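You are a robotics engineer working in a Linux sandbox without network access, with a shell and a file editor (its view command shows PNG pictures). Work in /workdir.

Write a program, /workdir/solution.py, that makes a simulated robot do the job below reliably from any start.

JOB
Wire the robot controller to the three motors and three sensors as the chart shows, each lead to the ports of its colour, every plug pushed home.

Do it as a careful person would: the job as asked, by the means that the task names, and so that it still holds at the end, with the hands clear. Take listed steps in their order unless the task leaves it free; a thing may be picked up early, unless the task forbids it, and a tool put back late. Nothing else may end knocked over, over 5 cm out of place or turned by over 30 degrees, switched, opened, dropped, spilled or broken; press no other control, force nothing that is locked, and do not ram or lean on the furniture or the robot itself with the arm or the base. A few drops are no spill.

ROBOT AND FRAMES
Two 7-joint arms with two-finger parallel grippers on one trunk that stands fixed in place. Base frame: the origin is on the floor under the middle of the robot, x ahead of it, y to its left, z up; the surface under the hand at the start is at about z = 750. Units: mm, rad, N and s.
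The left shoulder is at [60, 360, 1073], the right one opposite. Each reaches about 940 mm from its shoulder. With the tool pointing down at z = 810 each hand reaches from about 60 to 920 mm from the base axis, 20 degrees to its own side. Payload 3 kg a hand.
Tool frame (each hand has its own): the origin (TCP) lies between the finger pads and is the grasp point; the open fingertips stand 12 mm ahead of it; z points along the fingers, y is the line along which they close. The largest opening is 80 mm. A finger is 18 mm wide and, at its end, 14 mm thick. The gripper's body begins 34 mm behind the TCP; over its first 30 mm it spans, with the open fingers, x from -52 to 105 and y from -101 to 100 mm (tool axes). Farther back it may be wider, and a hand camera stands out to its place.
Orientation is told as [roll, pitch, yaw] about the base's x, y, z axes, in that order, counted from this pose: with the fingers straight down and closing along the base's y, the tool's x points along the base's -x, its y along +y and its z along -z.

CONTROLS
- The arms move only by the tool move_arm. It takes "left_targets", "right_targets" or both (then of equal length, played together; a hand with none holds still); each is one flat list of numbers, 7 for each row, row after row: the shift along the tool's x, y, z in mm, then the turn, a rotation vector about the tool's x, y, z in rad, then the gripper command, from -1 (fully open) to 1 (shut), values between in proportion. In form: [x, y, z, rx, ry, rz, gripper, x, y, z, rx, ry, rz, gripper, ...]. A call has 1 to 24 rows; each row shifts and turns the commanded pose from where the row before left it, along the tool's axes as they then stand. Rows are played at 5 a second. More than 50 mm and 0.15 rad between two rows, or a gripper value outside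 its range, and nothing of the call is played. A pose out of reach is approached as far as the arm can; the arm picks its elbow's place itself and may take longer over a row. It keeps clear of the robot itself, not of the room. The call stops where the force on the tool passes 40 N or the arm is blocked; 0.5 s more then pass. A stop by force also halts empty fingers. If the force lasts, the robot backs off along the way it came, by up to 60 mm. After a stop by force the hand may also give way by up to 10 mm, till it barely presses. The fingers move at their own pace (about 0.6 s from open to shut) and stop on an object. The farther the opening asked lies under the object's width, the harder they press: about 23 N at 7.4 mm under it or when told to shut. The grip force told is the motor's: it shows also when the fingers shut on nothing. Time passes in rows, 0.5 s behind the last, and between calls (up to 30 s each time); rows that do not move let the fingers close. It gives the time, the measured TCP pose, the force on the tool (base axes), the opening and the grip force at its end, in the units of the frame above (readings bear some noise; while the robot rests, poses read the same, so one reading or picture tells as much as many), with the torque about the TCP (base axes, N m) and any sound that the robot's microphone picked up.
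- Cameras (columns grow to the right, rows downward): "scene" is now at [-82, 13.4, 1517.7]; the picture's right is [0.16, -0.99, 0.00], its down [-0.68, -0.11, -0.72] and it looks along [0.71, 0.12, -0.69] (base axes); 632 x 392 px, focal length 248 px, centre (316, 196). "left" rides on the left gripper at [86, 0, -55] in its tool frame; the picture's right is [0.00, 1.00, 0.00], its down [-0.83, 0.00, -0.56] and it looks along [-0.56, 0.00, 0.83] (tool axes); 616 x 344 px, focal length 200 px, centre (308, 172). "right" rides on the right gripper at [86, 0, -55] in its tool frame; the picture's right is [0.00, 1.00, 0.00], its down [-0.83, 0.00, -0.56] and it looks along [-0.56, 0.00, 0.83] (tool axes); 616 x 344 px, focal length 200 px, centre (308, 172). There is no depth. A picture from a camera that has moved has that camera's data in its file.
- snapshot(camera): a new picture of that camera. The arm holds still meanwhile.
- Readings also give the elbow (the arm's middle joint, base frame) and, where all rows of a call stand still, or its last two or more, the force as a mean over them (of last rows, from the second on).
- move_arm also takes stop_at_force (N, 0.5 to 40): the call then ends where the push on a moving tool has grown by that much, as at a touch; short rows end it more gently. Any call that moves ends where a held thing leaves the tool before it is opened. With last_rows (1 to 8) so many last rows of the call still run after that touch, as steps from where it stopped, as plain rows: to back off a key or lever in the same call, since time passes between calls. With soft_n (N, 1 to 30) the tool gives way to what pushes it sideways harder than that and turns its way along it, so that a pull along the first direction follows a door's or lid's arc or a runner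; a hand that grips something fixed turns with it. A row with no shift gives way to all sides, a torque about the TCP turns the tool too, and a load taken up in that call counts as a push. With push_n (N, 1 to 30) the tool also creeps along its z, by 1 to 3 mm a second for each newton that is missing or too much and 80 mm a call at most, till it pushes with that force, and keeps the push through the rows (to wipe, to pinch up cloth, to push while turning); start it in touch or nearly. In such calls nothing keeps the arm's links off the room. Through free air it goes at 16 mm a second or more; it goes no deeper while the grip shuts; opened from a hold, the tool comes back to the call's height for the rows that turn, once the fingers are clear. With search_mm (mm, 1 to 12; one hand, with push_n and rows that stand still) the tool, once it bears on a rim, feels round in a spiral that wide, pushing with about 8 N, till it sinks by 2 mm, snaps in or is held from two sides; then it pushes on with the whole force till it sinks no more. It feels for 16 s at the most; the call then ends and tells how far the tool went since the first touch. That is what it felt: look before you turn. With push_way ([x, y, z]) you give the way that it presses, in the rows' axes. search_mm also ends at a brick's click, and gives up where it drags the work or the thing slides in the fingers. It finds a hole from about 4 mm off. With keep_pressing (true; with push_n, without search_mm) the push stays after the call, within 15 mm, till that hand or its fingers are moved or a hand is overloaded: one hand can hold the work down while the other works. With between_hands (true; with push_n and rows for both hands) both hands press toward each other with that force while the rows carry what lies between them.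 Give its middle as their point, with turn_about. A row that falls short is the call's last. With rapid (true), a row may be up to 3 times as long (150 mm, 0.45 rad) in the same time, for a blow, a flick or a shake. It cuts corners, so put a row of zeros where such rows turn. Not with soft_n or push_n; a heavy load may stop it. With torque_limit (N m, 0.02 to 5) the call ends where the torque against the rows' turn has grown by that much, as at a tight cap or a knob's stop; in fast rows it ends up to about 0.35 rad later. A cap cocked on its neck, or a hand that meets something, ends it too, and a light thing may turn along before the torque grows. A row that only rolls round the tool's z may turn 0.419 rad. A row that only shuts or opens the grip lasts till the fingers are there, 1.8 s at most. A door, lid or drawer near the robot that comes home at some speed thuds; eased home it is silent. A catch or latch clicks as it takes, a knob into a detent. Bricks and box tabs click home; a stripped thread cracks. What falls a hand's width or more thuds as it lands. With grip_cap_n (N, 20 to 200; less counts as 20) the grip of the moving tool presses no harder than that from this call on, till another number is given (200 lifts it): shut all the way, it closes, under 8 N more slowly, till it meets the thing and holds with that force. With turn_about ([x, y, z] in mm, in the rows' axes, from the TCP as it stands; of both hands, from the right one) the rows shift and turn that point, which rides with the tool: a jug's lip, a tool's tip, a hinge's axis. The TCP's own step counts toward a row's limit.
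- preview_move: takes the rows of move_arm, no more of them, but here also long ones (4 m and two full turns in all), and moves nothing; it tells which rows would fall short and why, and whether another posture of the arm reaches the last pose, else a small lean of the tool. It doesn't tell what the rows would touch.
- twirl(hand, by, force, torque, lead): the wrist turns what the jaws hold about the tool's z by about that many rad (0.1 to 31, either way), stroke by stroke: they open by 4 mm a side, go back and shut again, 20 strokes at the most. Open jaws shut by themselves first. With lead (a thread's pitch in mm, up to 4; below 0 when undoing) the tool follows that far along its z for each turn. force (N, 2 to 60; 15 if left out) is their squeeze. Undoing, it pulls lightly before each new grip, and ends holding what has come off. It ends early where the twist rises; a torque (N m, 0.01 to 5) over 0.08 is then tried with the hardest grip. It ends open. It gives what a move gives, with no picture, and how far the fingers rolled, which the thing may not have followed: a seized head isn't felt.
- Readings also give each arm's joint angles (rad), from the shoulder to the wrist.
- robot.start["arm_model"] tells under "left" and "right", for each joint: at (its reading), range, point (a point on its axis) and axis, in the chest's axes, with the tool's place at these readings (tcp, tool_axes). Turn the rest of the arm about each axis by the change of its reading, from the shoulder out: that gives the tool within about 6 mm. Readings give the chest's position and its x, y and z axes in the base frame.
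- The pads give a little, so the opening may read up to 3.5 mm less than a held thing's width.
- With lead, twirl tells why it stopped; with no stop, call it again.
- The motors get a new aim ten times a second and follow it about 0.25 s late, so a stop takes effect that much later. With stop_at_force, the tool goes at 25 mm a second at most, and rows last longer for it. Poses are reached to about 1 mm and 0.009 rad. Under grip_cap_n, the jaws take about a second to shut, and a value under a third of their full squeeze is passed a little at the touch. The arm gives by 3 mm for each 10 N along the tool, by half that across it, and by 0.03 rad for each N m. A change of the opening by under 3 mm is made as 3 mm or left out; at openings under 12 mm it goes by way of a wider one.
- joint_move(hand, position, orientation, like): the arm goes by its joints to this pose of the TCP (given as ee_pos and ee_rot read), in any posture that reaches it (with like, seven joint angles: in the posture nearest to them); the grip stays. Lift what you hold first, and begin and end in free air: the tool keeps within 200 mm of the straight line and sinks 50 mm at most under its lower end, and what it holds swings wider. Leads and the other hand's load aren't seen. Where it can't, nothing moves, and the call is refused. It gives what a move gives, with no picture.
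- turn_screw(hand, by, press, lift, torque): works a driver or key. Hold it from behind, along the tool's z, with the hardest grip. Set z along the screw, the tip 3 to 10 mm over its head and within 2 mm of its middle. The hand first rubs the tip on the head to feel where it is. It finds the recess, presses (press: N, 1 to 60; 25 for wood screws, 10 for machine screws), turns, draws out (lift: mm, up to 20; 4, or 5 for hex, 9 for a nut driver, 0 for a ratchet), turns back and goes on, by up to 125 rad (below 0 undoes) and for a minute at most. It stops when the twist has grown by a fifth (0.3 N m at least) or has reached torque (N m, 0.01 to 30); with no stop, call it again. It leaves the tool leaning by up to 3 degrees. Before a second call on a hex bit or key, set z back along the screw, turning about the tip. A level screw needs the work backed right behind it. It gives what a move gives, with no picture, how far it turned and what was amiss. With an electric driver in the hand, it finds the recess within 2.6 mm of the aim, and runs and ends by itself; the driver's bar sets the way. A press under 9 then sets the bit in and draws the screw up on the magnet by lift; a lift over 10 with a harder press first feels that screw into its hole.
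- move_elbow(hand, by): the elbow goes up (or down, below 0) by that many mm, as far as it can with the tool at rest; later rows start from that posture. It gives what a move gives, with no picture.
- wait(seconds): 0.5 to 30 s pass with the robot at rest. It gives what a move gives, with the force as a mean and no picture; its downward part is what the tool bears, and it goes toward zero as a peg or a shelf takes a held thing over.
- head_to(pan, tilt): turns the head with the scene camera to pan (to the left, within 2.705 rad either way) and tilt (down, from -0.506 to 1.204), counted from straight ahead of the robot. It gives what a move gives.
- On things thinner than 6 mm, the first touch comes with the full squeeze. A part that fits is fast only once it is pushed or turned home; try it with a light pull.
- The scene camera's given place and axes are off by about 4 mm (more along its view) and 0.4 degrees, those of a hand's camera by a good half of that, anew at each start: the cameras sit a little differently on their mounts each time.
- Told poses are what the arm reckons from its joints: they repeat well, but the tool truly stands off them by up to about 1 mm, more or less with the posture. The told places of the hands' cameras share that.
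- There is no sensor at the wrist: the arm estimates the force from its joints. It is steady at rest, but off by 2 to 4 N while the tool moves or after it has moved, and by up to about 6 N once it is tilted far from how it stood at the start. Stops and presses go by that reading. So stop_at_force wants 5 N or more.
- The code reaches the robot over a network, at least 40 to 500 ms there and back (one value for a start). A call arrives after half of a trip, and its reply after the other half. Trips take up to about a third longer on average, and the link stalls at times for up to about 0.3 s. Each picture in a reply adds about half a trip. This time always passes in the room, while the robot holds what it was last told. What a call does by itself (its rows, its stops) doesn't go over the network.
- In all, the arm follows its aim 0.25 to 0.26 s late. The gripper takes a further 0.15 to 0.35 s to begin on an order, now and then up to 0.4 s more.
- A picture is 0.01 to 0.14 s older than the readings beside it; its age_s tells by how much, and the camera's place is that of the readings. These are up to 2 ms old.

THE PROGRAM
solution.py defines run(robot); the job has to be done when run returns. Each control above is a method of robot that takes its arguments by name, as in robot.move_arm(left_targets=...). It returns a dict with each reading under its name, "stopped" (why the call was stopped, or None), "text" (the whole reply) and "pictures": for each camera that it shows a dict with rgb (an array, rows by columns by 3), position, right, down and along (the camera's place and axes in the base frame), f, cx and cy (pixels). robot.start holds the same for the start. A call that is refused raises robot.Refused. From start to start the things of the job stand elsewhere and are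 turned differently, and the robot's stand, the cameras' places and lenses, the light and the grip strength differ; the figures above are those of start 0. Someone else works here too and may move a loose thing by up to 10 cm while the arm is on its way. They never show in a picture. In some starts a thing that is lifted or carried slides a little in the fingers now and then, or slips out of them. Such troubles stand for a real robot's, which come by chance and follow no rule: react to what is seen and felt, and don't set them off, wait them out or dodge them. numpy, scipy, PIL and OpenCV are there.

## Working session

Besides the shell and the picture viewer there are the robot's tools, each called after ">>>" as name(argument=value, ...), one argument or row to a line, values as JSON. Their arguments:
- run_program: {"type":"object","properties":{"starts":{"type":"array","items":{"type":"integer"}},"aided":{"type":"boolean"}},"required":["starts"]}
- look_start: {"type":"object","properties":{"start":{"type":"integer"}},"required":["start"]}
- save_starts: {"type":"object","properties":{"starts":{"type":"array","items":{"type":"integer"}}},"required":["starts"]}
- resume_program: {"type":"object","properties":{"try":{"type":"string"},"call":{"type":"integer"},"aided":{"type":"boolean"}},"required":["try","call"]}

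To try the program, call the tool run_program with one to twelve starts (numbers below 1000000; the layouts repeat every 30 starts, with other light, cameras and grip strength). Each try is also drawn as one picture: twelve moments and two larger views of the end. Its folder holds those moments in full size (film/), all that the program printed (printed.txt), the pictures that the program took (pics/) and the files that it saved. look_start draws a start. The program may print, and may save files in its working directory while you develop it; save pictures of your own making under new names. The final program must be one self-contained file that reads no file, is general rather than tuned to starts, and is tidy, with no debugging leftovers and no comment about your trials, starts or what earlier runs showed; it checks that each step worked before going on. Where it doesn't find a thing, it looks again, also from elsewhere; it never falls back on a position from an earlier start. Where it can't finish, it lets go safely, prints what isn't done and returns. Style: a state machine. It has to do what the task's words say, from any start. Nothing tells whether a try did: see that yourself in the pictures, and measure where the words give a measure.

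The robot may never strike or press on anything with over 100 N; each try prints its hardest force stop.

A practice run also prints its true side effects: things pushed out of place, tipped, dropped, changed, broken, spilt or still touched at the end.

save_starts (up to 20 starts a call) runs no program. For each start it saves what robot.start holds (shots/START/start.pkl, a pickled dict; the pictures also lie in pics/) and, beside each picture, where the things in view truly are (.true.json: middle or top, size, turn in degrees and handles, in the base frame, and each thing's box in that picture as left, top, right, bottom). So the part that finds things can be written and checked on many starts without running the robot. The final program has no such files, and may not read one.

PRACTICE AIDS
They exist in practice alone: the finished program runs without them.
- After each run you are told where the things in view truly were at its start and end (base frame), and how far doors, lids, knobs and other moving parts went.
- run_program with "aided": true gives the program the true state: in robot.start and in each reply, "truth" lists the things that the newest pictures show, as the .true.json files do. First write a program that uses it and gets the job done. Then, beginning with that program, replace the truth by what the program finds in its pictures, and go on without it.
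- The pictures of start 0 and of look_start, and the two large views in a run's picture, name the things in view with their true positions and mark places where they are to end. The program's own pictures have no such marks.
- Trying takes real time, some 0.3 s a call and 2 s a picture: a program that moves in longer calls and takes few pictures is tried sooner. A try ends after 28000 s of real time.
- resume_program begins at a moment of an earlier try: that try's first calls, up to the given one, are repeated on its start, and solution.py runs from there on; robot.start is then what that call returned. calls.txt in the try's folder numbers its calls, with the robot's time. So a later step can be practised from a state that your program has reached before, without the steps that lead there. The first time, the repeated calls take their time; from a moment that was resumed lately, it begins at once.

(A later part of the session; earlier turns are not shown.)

View /workdir/v/a.png

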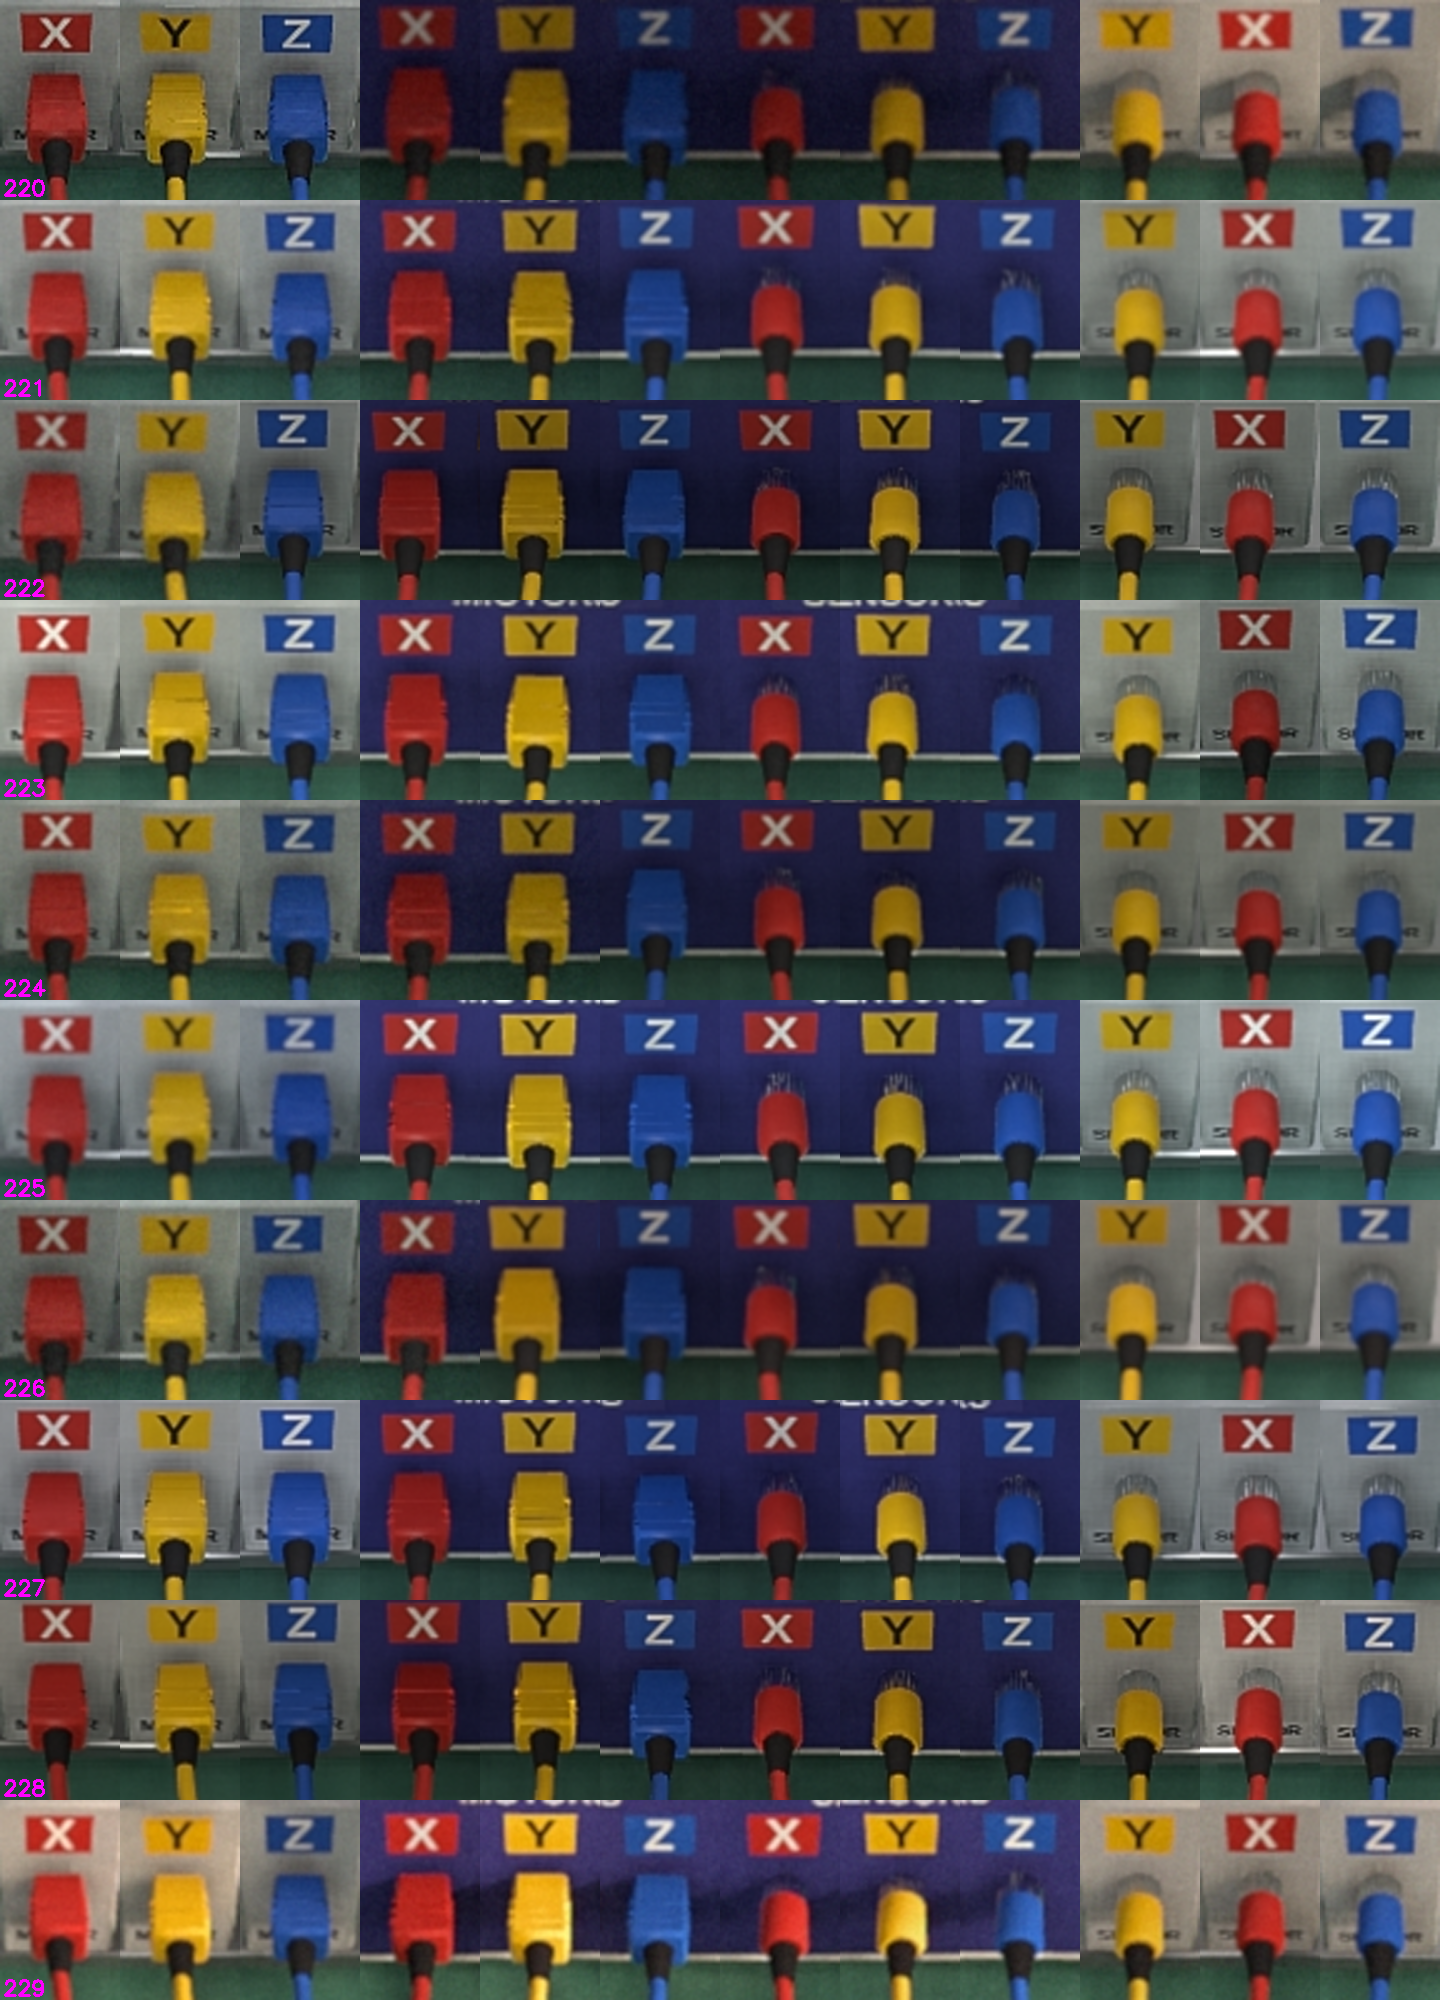

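>>> run_program(
  starts=[230,231,232,233,234,235,236,237,238,239],
)

```text
start 230: the program ran to its end; ended at 1563 s after 894 calls; force stops 0; side effects: none; picture: runs/040_start230/film.png
truly, at the start (base frame, mm): red motor lead middle [520.0, 279.0, 754.0]; red motor plug middle [623.0, 357.0, 757.0], turned -62.0 degrees; red motor plug middle [638.0, 315.0, 757.0], turned -63.0 degrees; yellow motor lead middle [534.0, 207.0, 754.0]; yellow motor plug middle [659.0, 225.0, 757.0], turned -89.0 degrees; yellow motor plug middle [658.0, 182.0, 757.0], turned -93.0 degrees; blue motor lead middle [619.0, 145.0, 753.0]; blue motor plug middle [746.0, 139.0, 757.0], turned -103.0 degrees; blue motor plug middle [736.0, 96.0, 757.0], turned -103.0 degrees; red sensor lead middle [559.0, 50.0, 753.0]; red sensor plug middle [674.0, -6.0, 757.0], turned -126.0 degrees; red sensor plug middle [648.0, -42.0, 757.0], turned -126.0 degrees; yellow sensor lead middle [512.0, -63.0, 753.0]; yellow sensor plug middle [636.0, -95.0, 757.0], turned -114.0 degrees; yellow sensor plug middle [617.0, -135.0, 757.0], turned -114.0 degrees; blue sensor lead middle [515.0, -179.0, 753.0]
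truly, at the end (base frame, mm): red motor lead middle [679.0, 268.0, 773.0]; red motor plug middle [780.0, 396.0, 795.0], turned -90.0 degrees; red motor plug middle [780.0, 140.0, 795.0], turned -90.0 degrees; yellow motor lead middle [669.0, 214.0, 774.0]; yellow motor plug middle [780.0, 321.0, 795.0], turned -90.0 degrees; yellow motor plug middle [780.0, 107.0, 795.0], turned -90.0 degrees; blue motor lead middle [664.0, 158.0, 771.0]; blue motor plug middle [780.0, 246.0, 795.0], turned -90.0 degrees; blue motor plug middle [780.0, 73.0, 795.0], turned -90.0 degrees; red sensor lead middle [674.0, -85.0, 773.0]; red sensor plug middle [780.0, 39.0, 795.0], turned -90.0 degrees; yellow sensor lead middle [660.0, -64.0, 772.0]; yellow sensor plug middle [780.0, 5.0, 795.0], turned -90.0 degrees; yellow sensor plug middle [780.0, -134.0, 795.0], turned -90.0 degrees; blue sensor lead middle [675.0, -156.0, 775.0]; blue sensor plug middle [780.0, -29.0, 795.0], turned -90.0 degrees

start 231: the program ran to its end; ended at 1336 s after 731 calls; force stops 0; side effects: none; picture: runs/040_start231/film.png
truly, at the start (base frame, mm): red motor lead middle [594.0, 269.0, 753.0]; red motor plug middle [721.0, 271.0, 757.0], turned -99.0 degrees; red motor plug middle [714.0, 228.0, 757.0], turned -99.0 degrees; yellow motor lead middle [590.0, 162.0, 753.0]; yellow motor plug middle [716.0, 176.0, 757.0], turned -94.0 degrees; yellow motor plug middle [713.0, 132.0, 757.0], turned -94.0 degrees; blue motor lead middle [595.0, 7.0, 753.0]; blue motor plug middle [721.0, -1.0, 757.0], turned -104.0 degrees; blue motor plug middle [711.0, -44.0, 757.0], turned -104.0 degrees; red sensor lead middle [560.0, -208.0, 753.0]; red sensor plug middle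 [659.0, -128.0, 757.0], turned -61.0 degrees; red sensor plug middle [681.0, -166.0, 757.0], turned -61.0 degrees; yellow sensor lead middle [604.0, -317.0, 755.0]; yellow sensor plug middle [724.0, -276.0, 757.0], turned -82.0 degrees; yellow sensor plug middle [730.0, -320.0, 757.0], turned -82.0 degrees; blue sensor lead middle [513.0, -423.0, 753.0]
truly, at the end (base frame, mm): red motor lead middle [675.0, 118.0, 777.0]; red motor plug middle [780.0, 245.0, 795.0], turned -90.0 degrees; red motor plug middle [780.0, -9.0, 795.0], turned -90.0 degrees; yellow motor lead middle [668.0, 63.0, 775.0]; yellow motor plug middle [780.0, 170.0, 795.0], turned -89.0 degrees; yellow motor plug middle [780.0, -44.0, 795.0], turned -90.0 degrees; blue motor lead middle [664.0, 10.0, 773.0]; blue motor plug middle [780.0, 95.0, 795.0], turned -90.0 degrees; blue motor plug middle [780.0, -77.0, 795.0], turned -90.0 degrees; red sensor lead middle [674.0, -236.0, 773.0]; red sensor plug middle [780.0, -112.0, 795.0], turned -89.0 degrees; red sensor plug middle [780.0, -359.0, 795.0], turned -90.0 degrees; yellow sensor lead middle [660.0, -214.0, 773.0]; yellow sensor plug middle [780.0, -145.0, 795.0], turned -90.0 degrees; blue sensor lead middle [675.0, -306.0, 777.0]; blue sensor plug middle [780.0, -179.0, 795.0], turned -90.0 degrees

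start 232: the program ran to its end; ended at 2175 s after 997 calls; force stops 0; side effects: none; picture: runs/040_start232/film.png
truly, at the start (base frame, mm): red motor lead middle [583.0, 302.0, 753.0]; red motor plug middle [703.0, 343.0, 757.0], turned -81.0 degrees; red motor plug middle [710.0, 300.0, 757.0], turned -81.0 degrees; yellow motor lead middle [507.0, 224.0, 753.0]; yellow motor plug middle [630.0, 252.0, 757.0], turned -87.0 degrees; yellow motor plug middle [632.0, 208.0, 757.0], turned -87.0 degrees; blue motor lead middle [588.0, 95.0, 753.0]; blue motor plug middle [697.0, 158.0, 757.0], turned -70.0 degrees; blue motor plug middle [713.0, 117.0, 757.0], turned -70.0 degrees; red sensor lead middle [630.0, -39.0, 754.0]; red sensor plug middle [746.0, 11.0, 757.0], turned -74.0 degrees; red sensor plug middle [757.0, -27.0, 757.0], turned -76.0 degrees; yellow sensor lead middle [567.0, -34.0, 756.0]; yellow sensor plug middle [684.0, -81.0, 758.0], turned -117.0 degrees; yellow sensor plug middle [667.0, -113.0, 758.0], turned -118.0 degrees; blue sensor lead middle [534.0, -317.0, 753.0]
truly, at the end (base frame, mm): red motor lead middle [675.0, 268.0, 777.0]; red motor plug middle [780.0, 396.0, 795.0], turned -90.0 degrees; red motor plug middle [780.0, 141.0, 795.0], turned -90.0 degrees; yellow motor lead middle [668.0, 214.0, 775.0]; yellow motor plug middle [780.0, 321.0, 795.0], turned -90.0 degrees; yellow motor plug middle [780.0, 107.0, 795.0], turned -90.0 degrees; blue motor lead middle [664.0, 160.0, 773.0]; blue motor plug middle [780.0, 246.0, 795.0], turned -90.0 degrees; blue motor plug middle [780.0, 73.0, 795.0], turned -90.0 degrees; red sensor lead middle [674.0, -84.0, 774.0]; red sensor plug middle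 [780.0, 39.0, 795.0], turned -90.0 degrees; yellow sensor lead middle [664.0, -56.0, 784.0]; yellow sensor plug middle [780.0, 5.0, 795.0], turned -90.0 degrees; yellow sensor plug middle [780.0, -134.0, 795.0], turned -91.0 degrees; blue sensor lead middle [675.0, -154.0, 775.0]; blue sensor plug middle [780.0, -29.0, 795.0], turned -90.0 degrees

start 233: the program ran to its end; ended at 1796 s after 820 calls; force stops 0; side effects: none; picture: runs/040_start233/film.png
truly, at the start (base frame, mm): red motor lead middle [569.0, 338.0, 753.0]; red motor plug middle [693.0, 313.0, 757.0], turned -111.0 degrees; red motor plug middle [677.0, 272.0, 757.0], turned -111.0 degrees; yellow motor lead middle [630.0, 119.0, 753.0]; yellow motor plug middle [747.0, 142.0, 757.0], turned -76.0 degrees; yellow motor plug middle [758.0, 99.0, 757.0], turned -76.0 degrees; blue motor lead middle [576.0, 21.0, 753.0]; blue motor plug middle [688.0, 80.0, 757.0], turned -72.0 degrees; blue motor plug middle [702.0, 38.0, 757.0], turned -72.0 degrees; red sensor lead middle [614.0, -61.0, 753.0]; red sensor plug middle [739.0, -33.0, 757.0], turned -87.0 degrees; red sensor plug middle [741.0, -77.0, 757.0], turned -87.0 degrees; yellow sensor lead middle [607.0, -153.0, 753.0]; yellow sensor plug middle [735.0, -149.0, 757.0], turned -98.0 degrees; yellow sensor plug middle [728.0, -193.0, 757.0], turned -98.0 degrees; blue sensor lead middle [488.0, -362.0, 753.0]
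truly, at the end (base frame, mm): red motor lead middle [675.0, 168.0, 777.0]; red motor plug middle [780.0, 296.0, 795.0], turned -90.0 degrees; red motor plug middle [780.0, 41.0, 795.0], turned -90.0 degrees; yellow motor lead middle [670.0, 124.0, 774.0]; yellow motor plug middle [780.0, 220.0, 795.0], turned -90.0 degrees; yellow motor plug middle [780.0, 7.0, 795.0], turned -90.0 degrees; blue motor lead middle [664.0, 60.0, 773.0]; blue motor plug middle [780.0, 145.0, 795.0], turned -90.0 degrees; blue motor plug middle [780.0, -27.0, 795.0], turned -90.0 degrees; red sensor lead middle [674.0, -185.0, 773.0]; red sensor plug middle [780.0, -62.0, 795.0], turned -89.0 degrees; red sensor plug middle [780.0, -309.0, 795.0], turned -90.0 degrees; yellow sensor lead middle [661.0, -163.0, 773.0]; yellow sensor plug middle [780.0, -95.0, 795.0], turned -90.0 degrees; blue sensor lead middle [675.0, -255.0, 775.0]; blue sensor plug middle [780.0, -129.0, 795.0], turned -90.0 degrees

start 234: the program ran to its end; ended at 1615 s after 888 calls; force stops 0; side effects: none; picture: runs/040_start234/film.png
truly, at the start (base frame, mm): red motor lead middle [466.0, 295.0, 753.0]; red motor plug middle [581.0, 350.0, 757.0], turned -75.0 degrees; red motor plug middle [593.0, 307.0, 757.0], turned -75.0 degrees; yellow motor lead middle [505.0, 208.0, 753.0]; yellow motor plug middle [628.0, 243.0, 757.0], turned -78.0 degrees; yellow motor plug middle [630.0, 208.0, 757.0], turned -79.0 degrees; blue motor lead middle [526.0, 129.0, 753.0]; blue motor plug middle [652.0, 144.0, 757.0], turned -88.0 degrees; blue motor plug middle [649.0, 101.0, 757.0], turned -94.0 degrees; red sensor lead middle [446.0, -126.0, 753.0]; red sensor plug middle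 [534.0, -33.0, 757.0], turned -53.0 degrees; red sensor plug middle [560.0, -68.0, 757.0], turned -53.0 degrees; yellow sensor lead middle [509.0, -100.0, 759.0]; yellow sensor plug middle [633.0, -74.0, 757.0], turned -90.0 degrees; yellow sensor plug middle [633.0, -118.0, 757.0], turned -90.0 degrees; blue sensor lead middle [497.0, -310.0, 753.0]
truly, at the end (base frame, mm): red motor lead middle [575.0, 218.0, 777.0]; red motor plug middle [680.0, 345.0, 795.0], turned -90.0 degrees; red motor plug middle [680.0, 91.0, 795.0], turned -90.0 degrees; yellow motor lead middle [568.0, 164.0, 774.0]; yellow motor plug middle [680.0, 271.0, 795.0], turned -90.0 degrees; yellow motor plug middle [680.0, 57.0, 795.0], turned -90.0 degrees; blue motor lead middle [564.0, 109.0, 772.0]; blue motor plug middle [680.0, 195.0, 795.0], turned -90.0 degrees; blue motor plug middle [680.0, 23.0, 795.0], turned -90.0 degrees; red sensor lead middle [574.0, -135.0, 774.0]; red sensor plug middle [680.0, -11.0, 795.0], turned -90.0 degrees; red sensor plug middle [680.0, -259.0, 795.0], turned -90.0 degrees; yellow sensor lead middle [560.0, -114.0, 777.0]; yellow sensor plug middle [680.0, -45.0, 795.0], turned -90.0 degrees; yellow sensor plug middle [680.0, -184.0, 795.0], turned -90.0 degrees; blue sensor lead middle [575.0, -206.0, 777.0]

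start 235: the program ran to its end; ended at 1860 s after 942 calls; force stops 0; side effects: none; picture: runs/040_start235/film.png
truly, at the start (base frame, mm): red motor lead middle [370.0, 115.0, 753.0]; red motor plug middle [476.0, 186.0, 757.0], turned -67.0 degrees; red motor plug middle [494.0, 145.0, 757.0], turned -67.0 degrees; yellow motor lead middle [508.0, 172.0, 757.0]; yellow motor plug middle [627.0, 129.0, 757.0], turned -122.0 degrees; yellow motor plug middle [603.0, 92.0, 757.0], turned -122.0 degrees; blue motor lead middle [448.0, -78.0, 753.0]; blue motor plug middle [574.0, -64.0, 757.0], turned -94.0 degrees; blue motor plug middle [571.0, -108.0, 757.0], turned -94.0 degrees; red sensor lead middle [531.0, -161.0, 753.0]; red sensor plug middle [656.0, -136.0, 757.0], turned -89.0 degrees; red sensor plug middle [657.0, -180.0, 757.0], turned -89.0 degrees; yellow sensor lead middle [430.0, -215.0, 753.0]; yellow sensor plug middle [558.0, -217.0, 757.0], turned -101.0 degrees; yellow sensor plug middle [550.0, -260.0, 757.0], turned -101.0 degrees; blue sensor lead middle [519.0, -472.0, 753.0]
truly, at the end (base frame, mm): red motor lead middle [576.0, 119.0, 775.0]; red motor plug middle [680.0, 246.0, 795.0], turned -90.0 degrees; red motor plug middle [680.0, -9.0, 795.0], turned -90.0 degrees; yellow motor lead middle [582.0, 43.0, 816.0]; yellow motor plug middle [680.0, 171.0, 794.0], turned -90.0 degrees; yellow motor plug middle [680.0, -43.0, 794.0], turned -90.0 degrees; blue motor lead middle [564.0, 9.0, 772.0]; blue motor plug middle [680.0, 95.0, 795.0], turned -90.0 degrees; blue motor plug middle [680.0, -77.0, 795.0], turned -91.0 degrees; red sensor lead middle [574.0, -235.0, 774.0]; red sensor plug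 middle [680.0, -111.0, 795.0], turned -90.0 degrees; red sensor plug middle [680.0, -359.0, 795.0], turned -90.0 degrees; yellow sensor lead middle [560.0, -213.0, 773.0]; yellow sensor plug middle [680.0, -145.0, 795.0], turned -90.0 degrees; yellow sensor plug middle [680.0, -284.0, 795.0], turned -90.0 degrees; blue sensor lead middle [575.0, -305.0, 776.0]

start 236: the program ran to its end; ended at 1594 s after 833 calls; force stops 0; side effects: none; picture: runs/040_start236/film.png
truly, at the start (base frame, mm): red motor lead middle [454.0, 219.0, 753.0]; red motor plug middle [573.0, 262.0, 757.0], turned -80.0 degrees; red motor plug middle [580.0, 219.0, 757.0], turned -80.0 degrees; yellow motor lead middle [476.0, 82.0, 753.0]; yellow motor plug middle [589.0, 138.0, 757.0], turned -74.0 degrees; yellow motor plug middle [602.0, 96.0, 757.0], turned -74.0 degrees; blue motor lead middle [493.0, -49.0, 753.0]; blue motor plug middle [604.0, 11.0, 757.0], turned -72.0 degrees; blue motor plug middle [618.0, -31.0, 757.0], turned -72.0 degrees; red sensor lead middle [493.0, -166.0, 753.0]; red sensor plug middle [619.0, -144.0, 757.0], turned -90.0 degrees; red sensor plug middle [619.0, -188.0, 757.0], turned -90.0 degrees; yellow sensor lead middle [478.0, -234.0, 754.0]; yellow sensor plug middle [601.0, -265.0, 757.0], turned -112.0 degrees; yellow sensor plug middle [588.0, -298.0, 757.0], turned -111.0 degrees; blue sensor lead middle [518.0, -339.0, 753.0]
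truly, at the end (base frame, mm): red motor lead middle [575.0, 118.0, 777.0]; red motor plug middle [680.0, 246.0, 795.0], turned -90.0 degrees; red motor plug middle [680.0, -9.0, 795.0], turned -90.0 degrees; yellow motor lead middle [568.0, 64.0, 775.0]; yellow motor plug middle [680.0, 171.0, 795.0], turned -90.0 degrees; yellow motor plug middle [680.0, -43.0, 795.0], turned -91.0 degrees; blue motor lead middle [564.0, 10.0, 773.0]; blue motor plug middle [680.0, 96.0, 795.0], turned -90.0 degrees; blue motor plug middle [680.0, -77.0, 795.0], turned -90.0 degrees; red sensor lead middle [574.0, -235.0, 774.0]; red sensor plug middle [680.0, -111.0, 795.0], turned -90.0 degrees; red sensor plug middle [680.0, -359.0, 795.0], turned -90.0 degrees; yellow sensor lead middle [561.0, -213.0, 773.0]; yellow sensor plug middle [680.0, -145.0, 795.0], turned -90.0 degrees; yellow sensor plug middle [680.0, -284.0, 795.0], turned -90.0 degrees; blue sensor lead middle [575.0, -305.0, 775.0]

start 237: the program ran to its end; ended at 1775 s after 943 calls; force stops 0; side effects: none; picture: runs/040_start237/film.png
truly, at the start (base frame, mm): red motor lead middle [413.0, 353.0, 753.0]; red motor plug middle [539.0, 369.0, 757.0], turned -93.0 degrees; red motor plug middle [537.0, 325.0, 757.0], turned -93.0 degrees; yellow motor lead middle [521.0, 277.0, 753.0]; yellow motor plug middle [649.0, 281.0, 757.0], turned -104.0 degrees; yellow motor plug middle [639.0, 238.0, 757.0], turned -104.0 degrees; blue motor lead middle [527.0, 136.0, 753.0]; blue motor plug middle [653.0, 150.0, 757.0], turned -94.0 degrees; blue motor plug middle [651.0, 106.0, 757.0], turned -94.0 degrees; red sensor lead middle [444.0, 64.0, 753.0]; red sensor plug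 middle [571.0, 69.0, 757.0], turned -98.0 degrees; red sensor plug middle [565.0, 25.0, 757.0], turned -98.0 degrees; yellow sensor lead middle [445.0, -139.0, 753.0]; yellow sensor plug middle [571.0, -120.0, 757.0], turned -91.0 degrees; yellow sensor plug middle [570.0, -164.0, 757.0], turned -91.0 degrees; blue sensor lead middle [503.0, -241.0, 753.0]
truly, at the end (base frame, mm): red motor lead middle [575.0, 268.0, 777.0]; red motor plug middle [680.0, 396.0, 795.0], turned -90.0 degrees; red motor plug middle [680.0, 141.0, 795.0], turned -90.0 degrees; yellow motor lead middle [568.0, 210.0, 775.0]; yellow motor plug middle [680.0, 321.0, 795.0], turned -90.0 degrees; yellow motor plug middle [680.0, 107.0, 795.0], turned -91.0 degrees; blue motor lead middle [564.0, 160.0, 773.0]; blue motor plug middle [680.0, 246.0, 795.0], turned -90.0 degrees; blue motor plug middle [680.0, 73.0, 795.0], turned -90.0 degrees; red sensor lead middle [574.0, -85.0, 773.0]; red sensor plug middle [680.0, 39.0, 795.0], turned -90.0 degrees; red sensor plug middle [680.0, -209.0, 795.0], turned -90.0 degrees; yellow sensor lead middle [560.0, -63.0, 773.0]; yellow sensor plug middle [680.0, 5.0, 795.0], turned -90.0 degrees; yellow sensor plug middle [680.0, -134.0, 795.0], turned -90.0 degrees; blue sensor lead middle [575.0, -156.0, 775.0]

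start 238: the program ran to its end; ended at 1484 s after 776 calls; force stops 0; side effects: none; picture: runs/040_start238/film.png
truly, at the start (base frame, mm): red motor lead middle [586.0, 293.0, 753.0]; red motor plug middle [707.0, 257.0, 757.0], turned -117.0 degrees; red motor plug middle [687.0, 217.0, 757.0], turned -117.0 degrees; yellow motor lead middle [532.0, 134.0, 753.0]; yellow motor plug middle [646.0, 77.0, 757.0], turned -127.0 degrees; yellow motor plug middle [619.0, 42.0, 757.0], turned -127.0 degrees; blue motor lead middle [593.0, 12.0, 753.0]; blue motor plug middle [710.0, -38.0, 757.0], turned -123.0 degrees; blue motor plug middle [685.0, -75.0, 757.0], turned -123.0 degrees; red sensor lead middle [606.0, -160.0, 753.0]; red sensor plug middle [734.0, -158.0, 757.0], turned -99.0 degrees; red sensor plug middle [727.0, -201.0, 757.0], turned -99.0 degrees; yellow sensor lead middle [526.0, -252.0, 753.0]; yellow sensor plug middle [645.0, -212.0, 757.0], turned -78.0 degrees; yellow sensor plug middle [650.0, -227.0, 757.0], turned -73.0 degrees; blue sensor lead middle [606.0, -319.0, 753.0]
truly, at the end (base frame, mm): red motor lead middle [675.0, 118.0, 777.0]; red motor plug middle [780.0, 245.0, 795.0], turned -90.0 degrees; red motor plug middle [780.0, -10.0, 795.0], turned -90.0 degrees; yellow motor lead middle [668.0, 64.0, 774.0]; yellow motor plug middle [780.0, 170.0, 795.0], turned -90.0 degrees; yellow motor plug middle [780.0, -43.0, 795.0], turned -91.0 degrees; blue motor lead middle [664.0, 10.0, 773.0]; blue motor plug middle [780.0, 96.0, 795.0], turned -90.0 degrees; blue motor plug middle [780.0, -77.0, 795.0], turned -90.0 degrees; red sensor lead middle [674.0, -235.0, 773.0]; red sensor plug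 middle [780.0, -111.0, 795.0], turned -90.0 degrees; red sensor plug middle [780.0, -359.0, 795.0], turned -90.0 degrees; yellow sensor lead middle [660.0, -213.0, 773.0]; yellow sensor plug middle [780.0, -145.0, 795.0], turned -90.0 degrees; blue sensor lead middle [675.0, -305.0, 776.0]; blue sensor plug middle [780.0, -179.0, 795.0], turned -90.0 degrees

start 239: the program ran to its end; ended at 1595 s after 837 calls; force stops 1, the hardest at 40 N; side effects: none; picture: runs/040_start239/film.png
truly, at the start (base frame, mm): red motor lead middle [584.0, 384.0, 753.0]; red motor plug middle [685.0, 461.0, 757.0], turned -63.0 degrees; red motor plug middle [705.0, 422.0, 757.0], turned -63.0 degrees; yellow motor lead middle [509.0, 251.0, 754.0]; yellow motor plug middle [633.0, 263.0, 757.0], turned -94.0 degrees; yellow motor plug middle [634.0, 215.0, 757.0], turned -98.0 degrees; blue motor lead middle [599.0, 217.0, 753.0]; blue motor plug middle [732.0, 206.0, 757.0], turned -103.0 degrees; blue motor plug middle [707.0, 162.0, 757.0], turned -100.0 degrees; red sensor lead middle [613.0, 33.0, 753.0]; red sensor plug middle [722.0, 99.0, 757.0], turned -69.0 degrees; red sensor plug middle [738.0, 58.0, 757.0], turned -69.0 degrees; yellow sensor lead middle [595.0, -121.0, 753.0]; yellow sensor plug middle [686.0, -31.0, 757.0], turned -55.0 degrees; yellow sensor plug middle [711.0, -68.0, 757.0], turned -55.0 degrees; blue sensor lead middle [572.0, -287.0, 753.0]
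truly, at the end (base frame, mm): red motor lead middle [675.0, 318.0, 777.0]; red motor plug middle [780.0, 446.0, 795.0], turned -90.0 degrees; red motor plug middle [780.0, 191.0, 795.0], turned -90.0 degrees; yellow motor lead middle [668.0, 264.0, 774.0]; yellow motor plug middle [780.0, 371.0, 795.0], turned -90.0 degrees; yellow motor plug middle [780.0, 157.0, 795.0], turned -91.0 degrees; blue motor lead middle [664.0, 210.0, 773.0]; blue motor plug middle [780.0, 295.0, 795.0], turned -90.0 degrees; blue motor plug middle [780.0, 123.0, 795.0], turned -91.0 degrees; red sensor lead middle [674.0, -35.0, 773.0]; red sensor plug middle [780.0, 88.0, 795.0], turned -89.0 degrees; red sensor plug middle [780.0, -159.0, 795.0], turned -90.0 degrees; yellow sensor lead middle [661.0, -14.0, 773.0]; yellow sensor plug middle [780.0, 55.0, 795.0], turned -90.0 degrees; yellow sensor plug middle [780.0, -84.0, 795.0], turned -90.0 degrees; blue sensor lead middle [675.0, -106.0, 776.0]
```

```bash
cd /workdir && cat runs/040_start*/printed.txt; python fin.py 40
```

```text
230 rmD -0.1 ymD -0.1 bmD -0.0 rmC  0.3 ymC  0.1 bmC  0.4 rsC  0.2 ysC  0.4 bsC  0.4 ysD -0.0 rsD  0.2 bsD  0.1
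231 rmD  0.3 ymD  0.1 bmD  0.0 rmC  0.3 ymC  0.0 bmC  0.3 rsC  0.4 ysC  0.2 bsC  0.1 ysD -0.5 rsD -0.0 bsD -0.3
232 rmD -0.2 ymD -0.3 bmD -0.1 rmC  0.6 ymC  0.2 bmC -0.1 rsC -0.2 ysC  0.1 bsC  0.3 ysD  0.2 rsD  0.1 bsD  0.1
233 rmD  0.3 ymD  0.2 bmD -0.0 rmC  0.2 ymC  0.2 bmC  0.1 rsC  0.1 ysC  0.1 bsC  0.1 ysD -0.3 rsD -0.0 bsD  0.0
234 rmD -0.2 ymD -0.3 bmD -0.2 rmC  0.4 ymC -0.2 bmC  0.3 rsC  0.3 ysC -0.0 bsC  0.2 ysD -0.6 rsD -0.3 bsD -0.5
235 rmD -0.3 ymD -0.3 bmD -0.5 rmC  0.1 ymC  0.4 bmC  0.3 rsC  0.3 ysC -0.2 bsC -0.1 ysD  0.2 rsD  0.2 bsD  0.1
236 rmD -0.0 ymD -0.9 bmD -0.3 rmC -0.0 ymC -0.0 bmC -0.1 rsC  0.4 ysC -0.0 bsC -0.0 ysD -0.6 rsD -0.1 bsD -0.2
237 rmD -0.2 ymD -0.4 bmD -0.4 rmC  0.2 ymC  0.3 bmC  0.1 rsC  0.2 ysC -0.0 bsC  0.1 ysD -0.5 rsD  0.0 bsD -0.2
238 rmD  0.0 ymD -0.2 bmD -0.1 rmC  0.3 ymC  0.1 bmC  0.3 rsC  0.2 ysC -0.0 bsC  0.0 ysD -0.6 rsD -0.1 bsD -0.4
239 rmD  0.2 ymD  0.0 bmD  0.2 rmC -0.1 ymC  0.2 bmC  0.1 rsC  0.4 ysC -0.2 bsC -0.1 ysD -0.7 rsD -0.2 bsD -0.5
```

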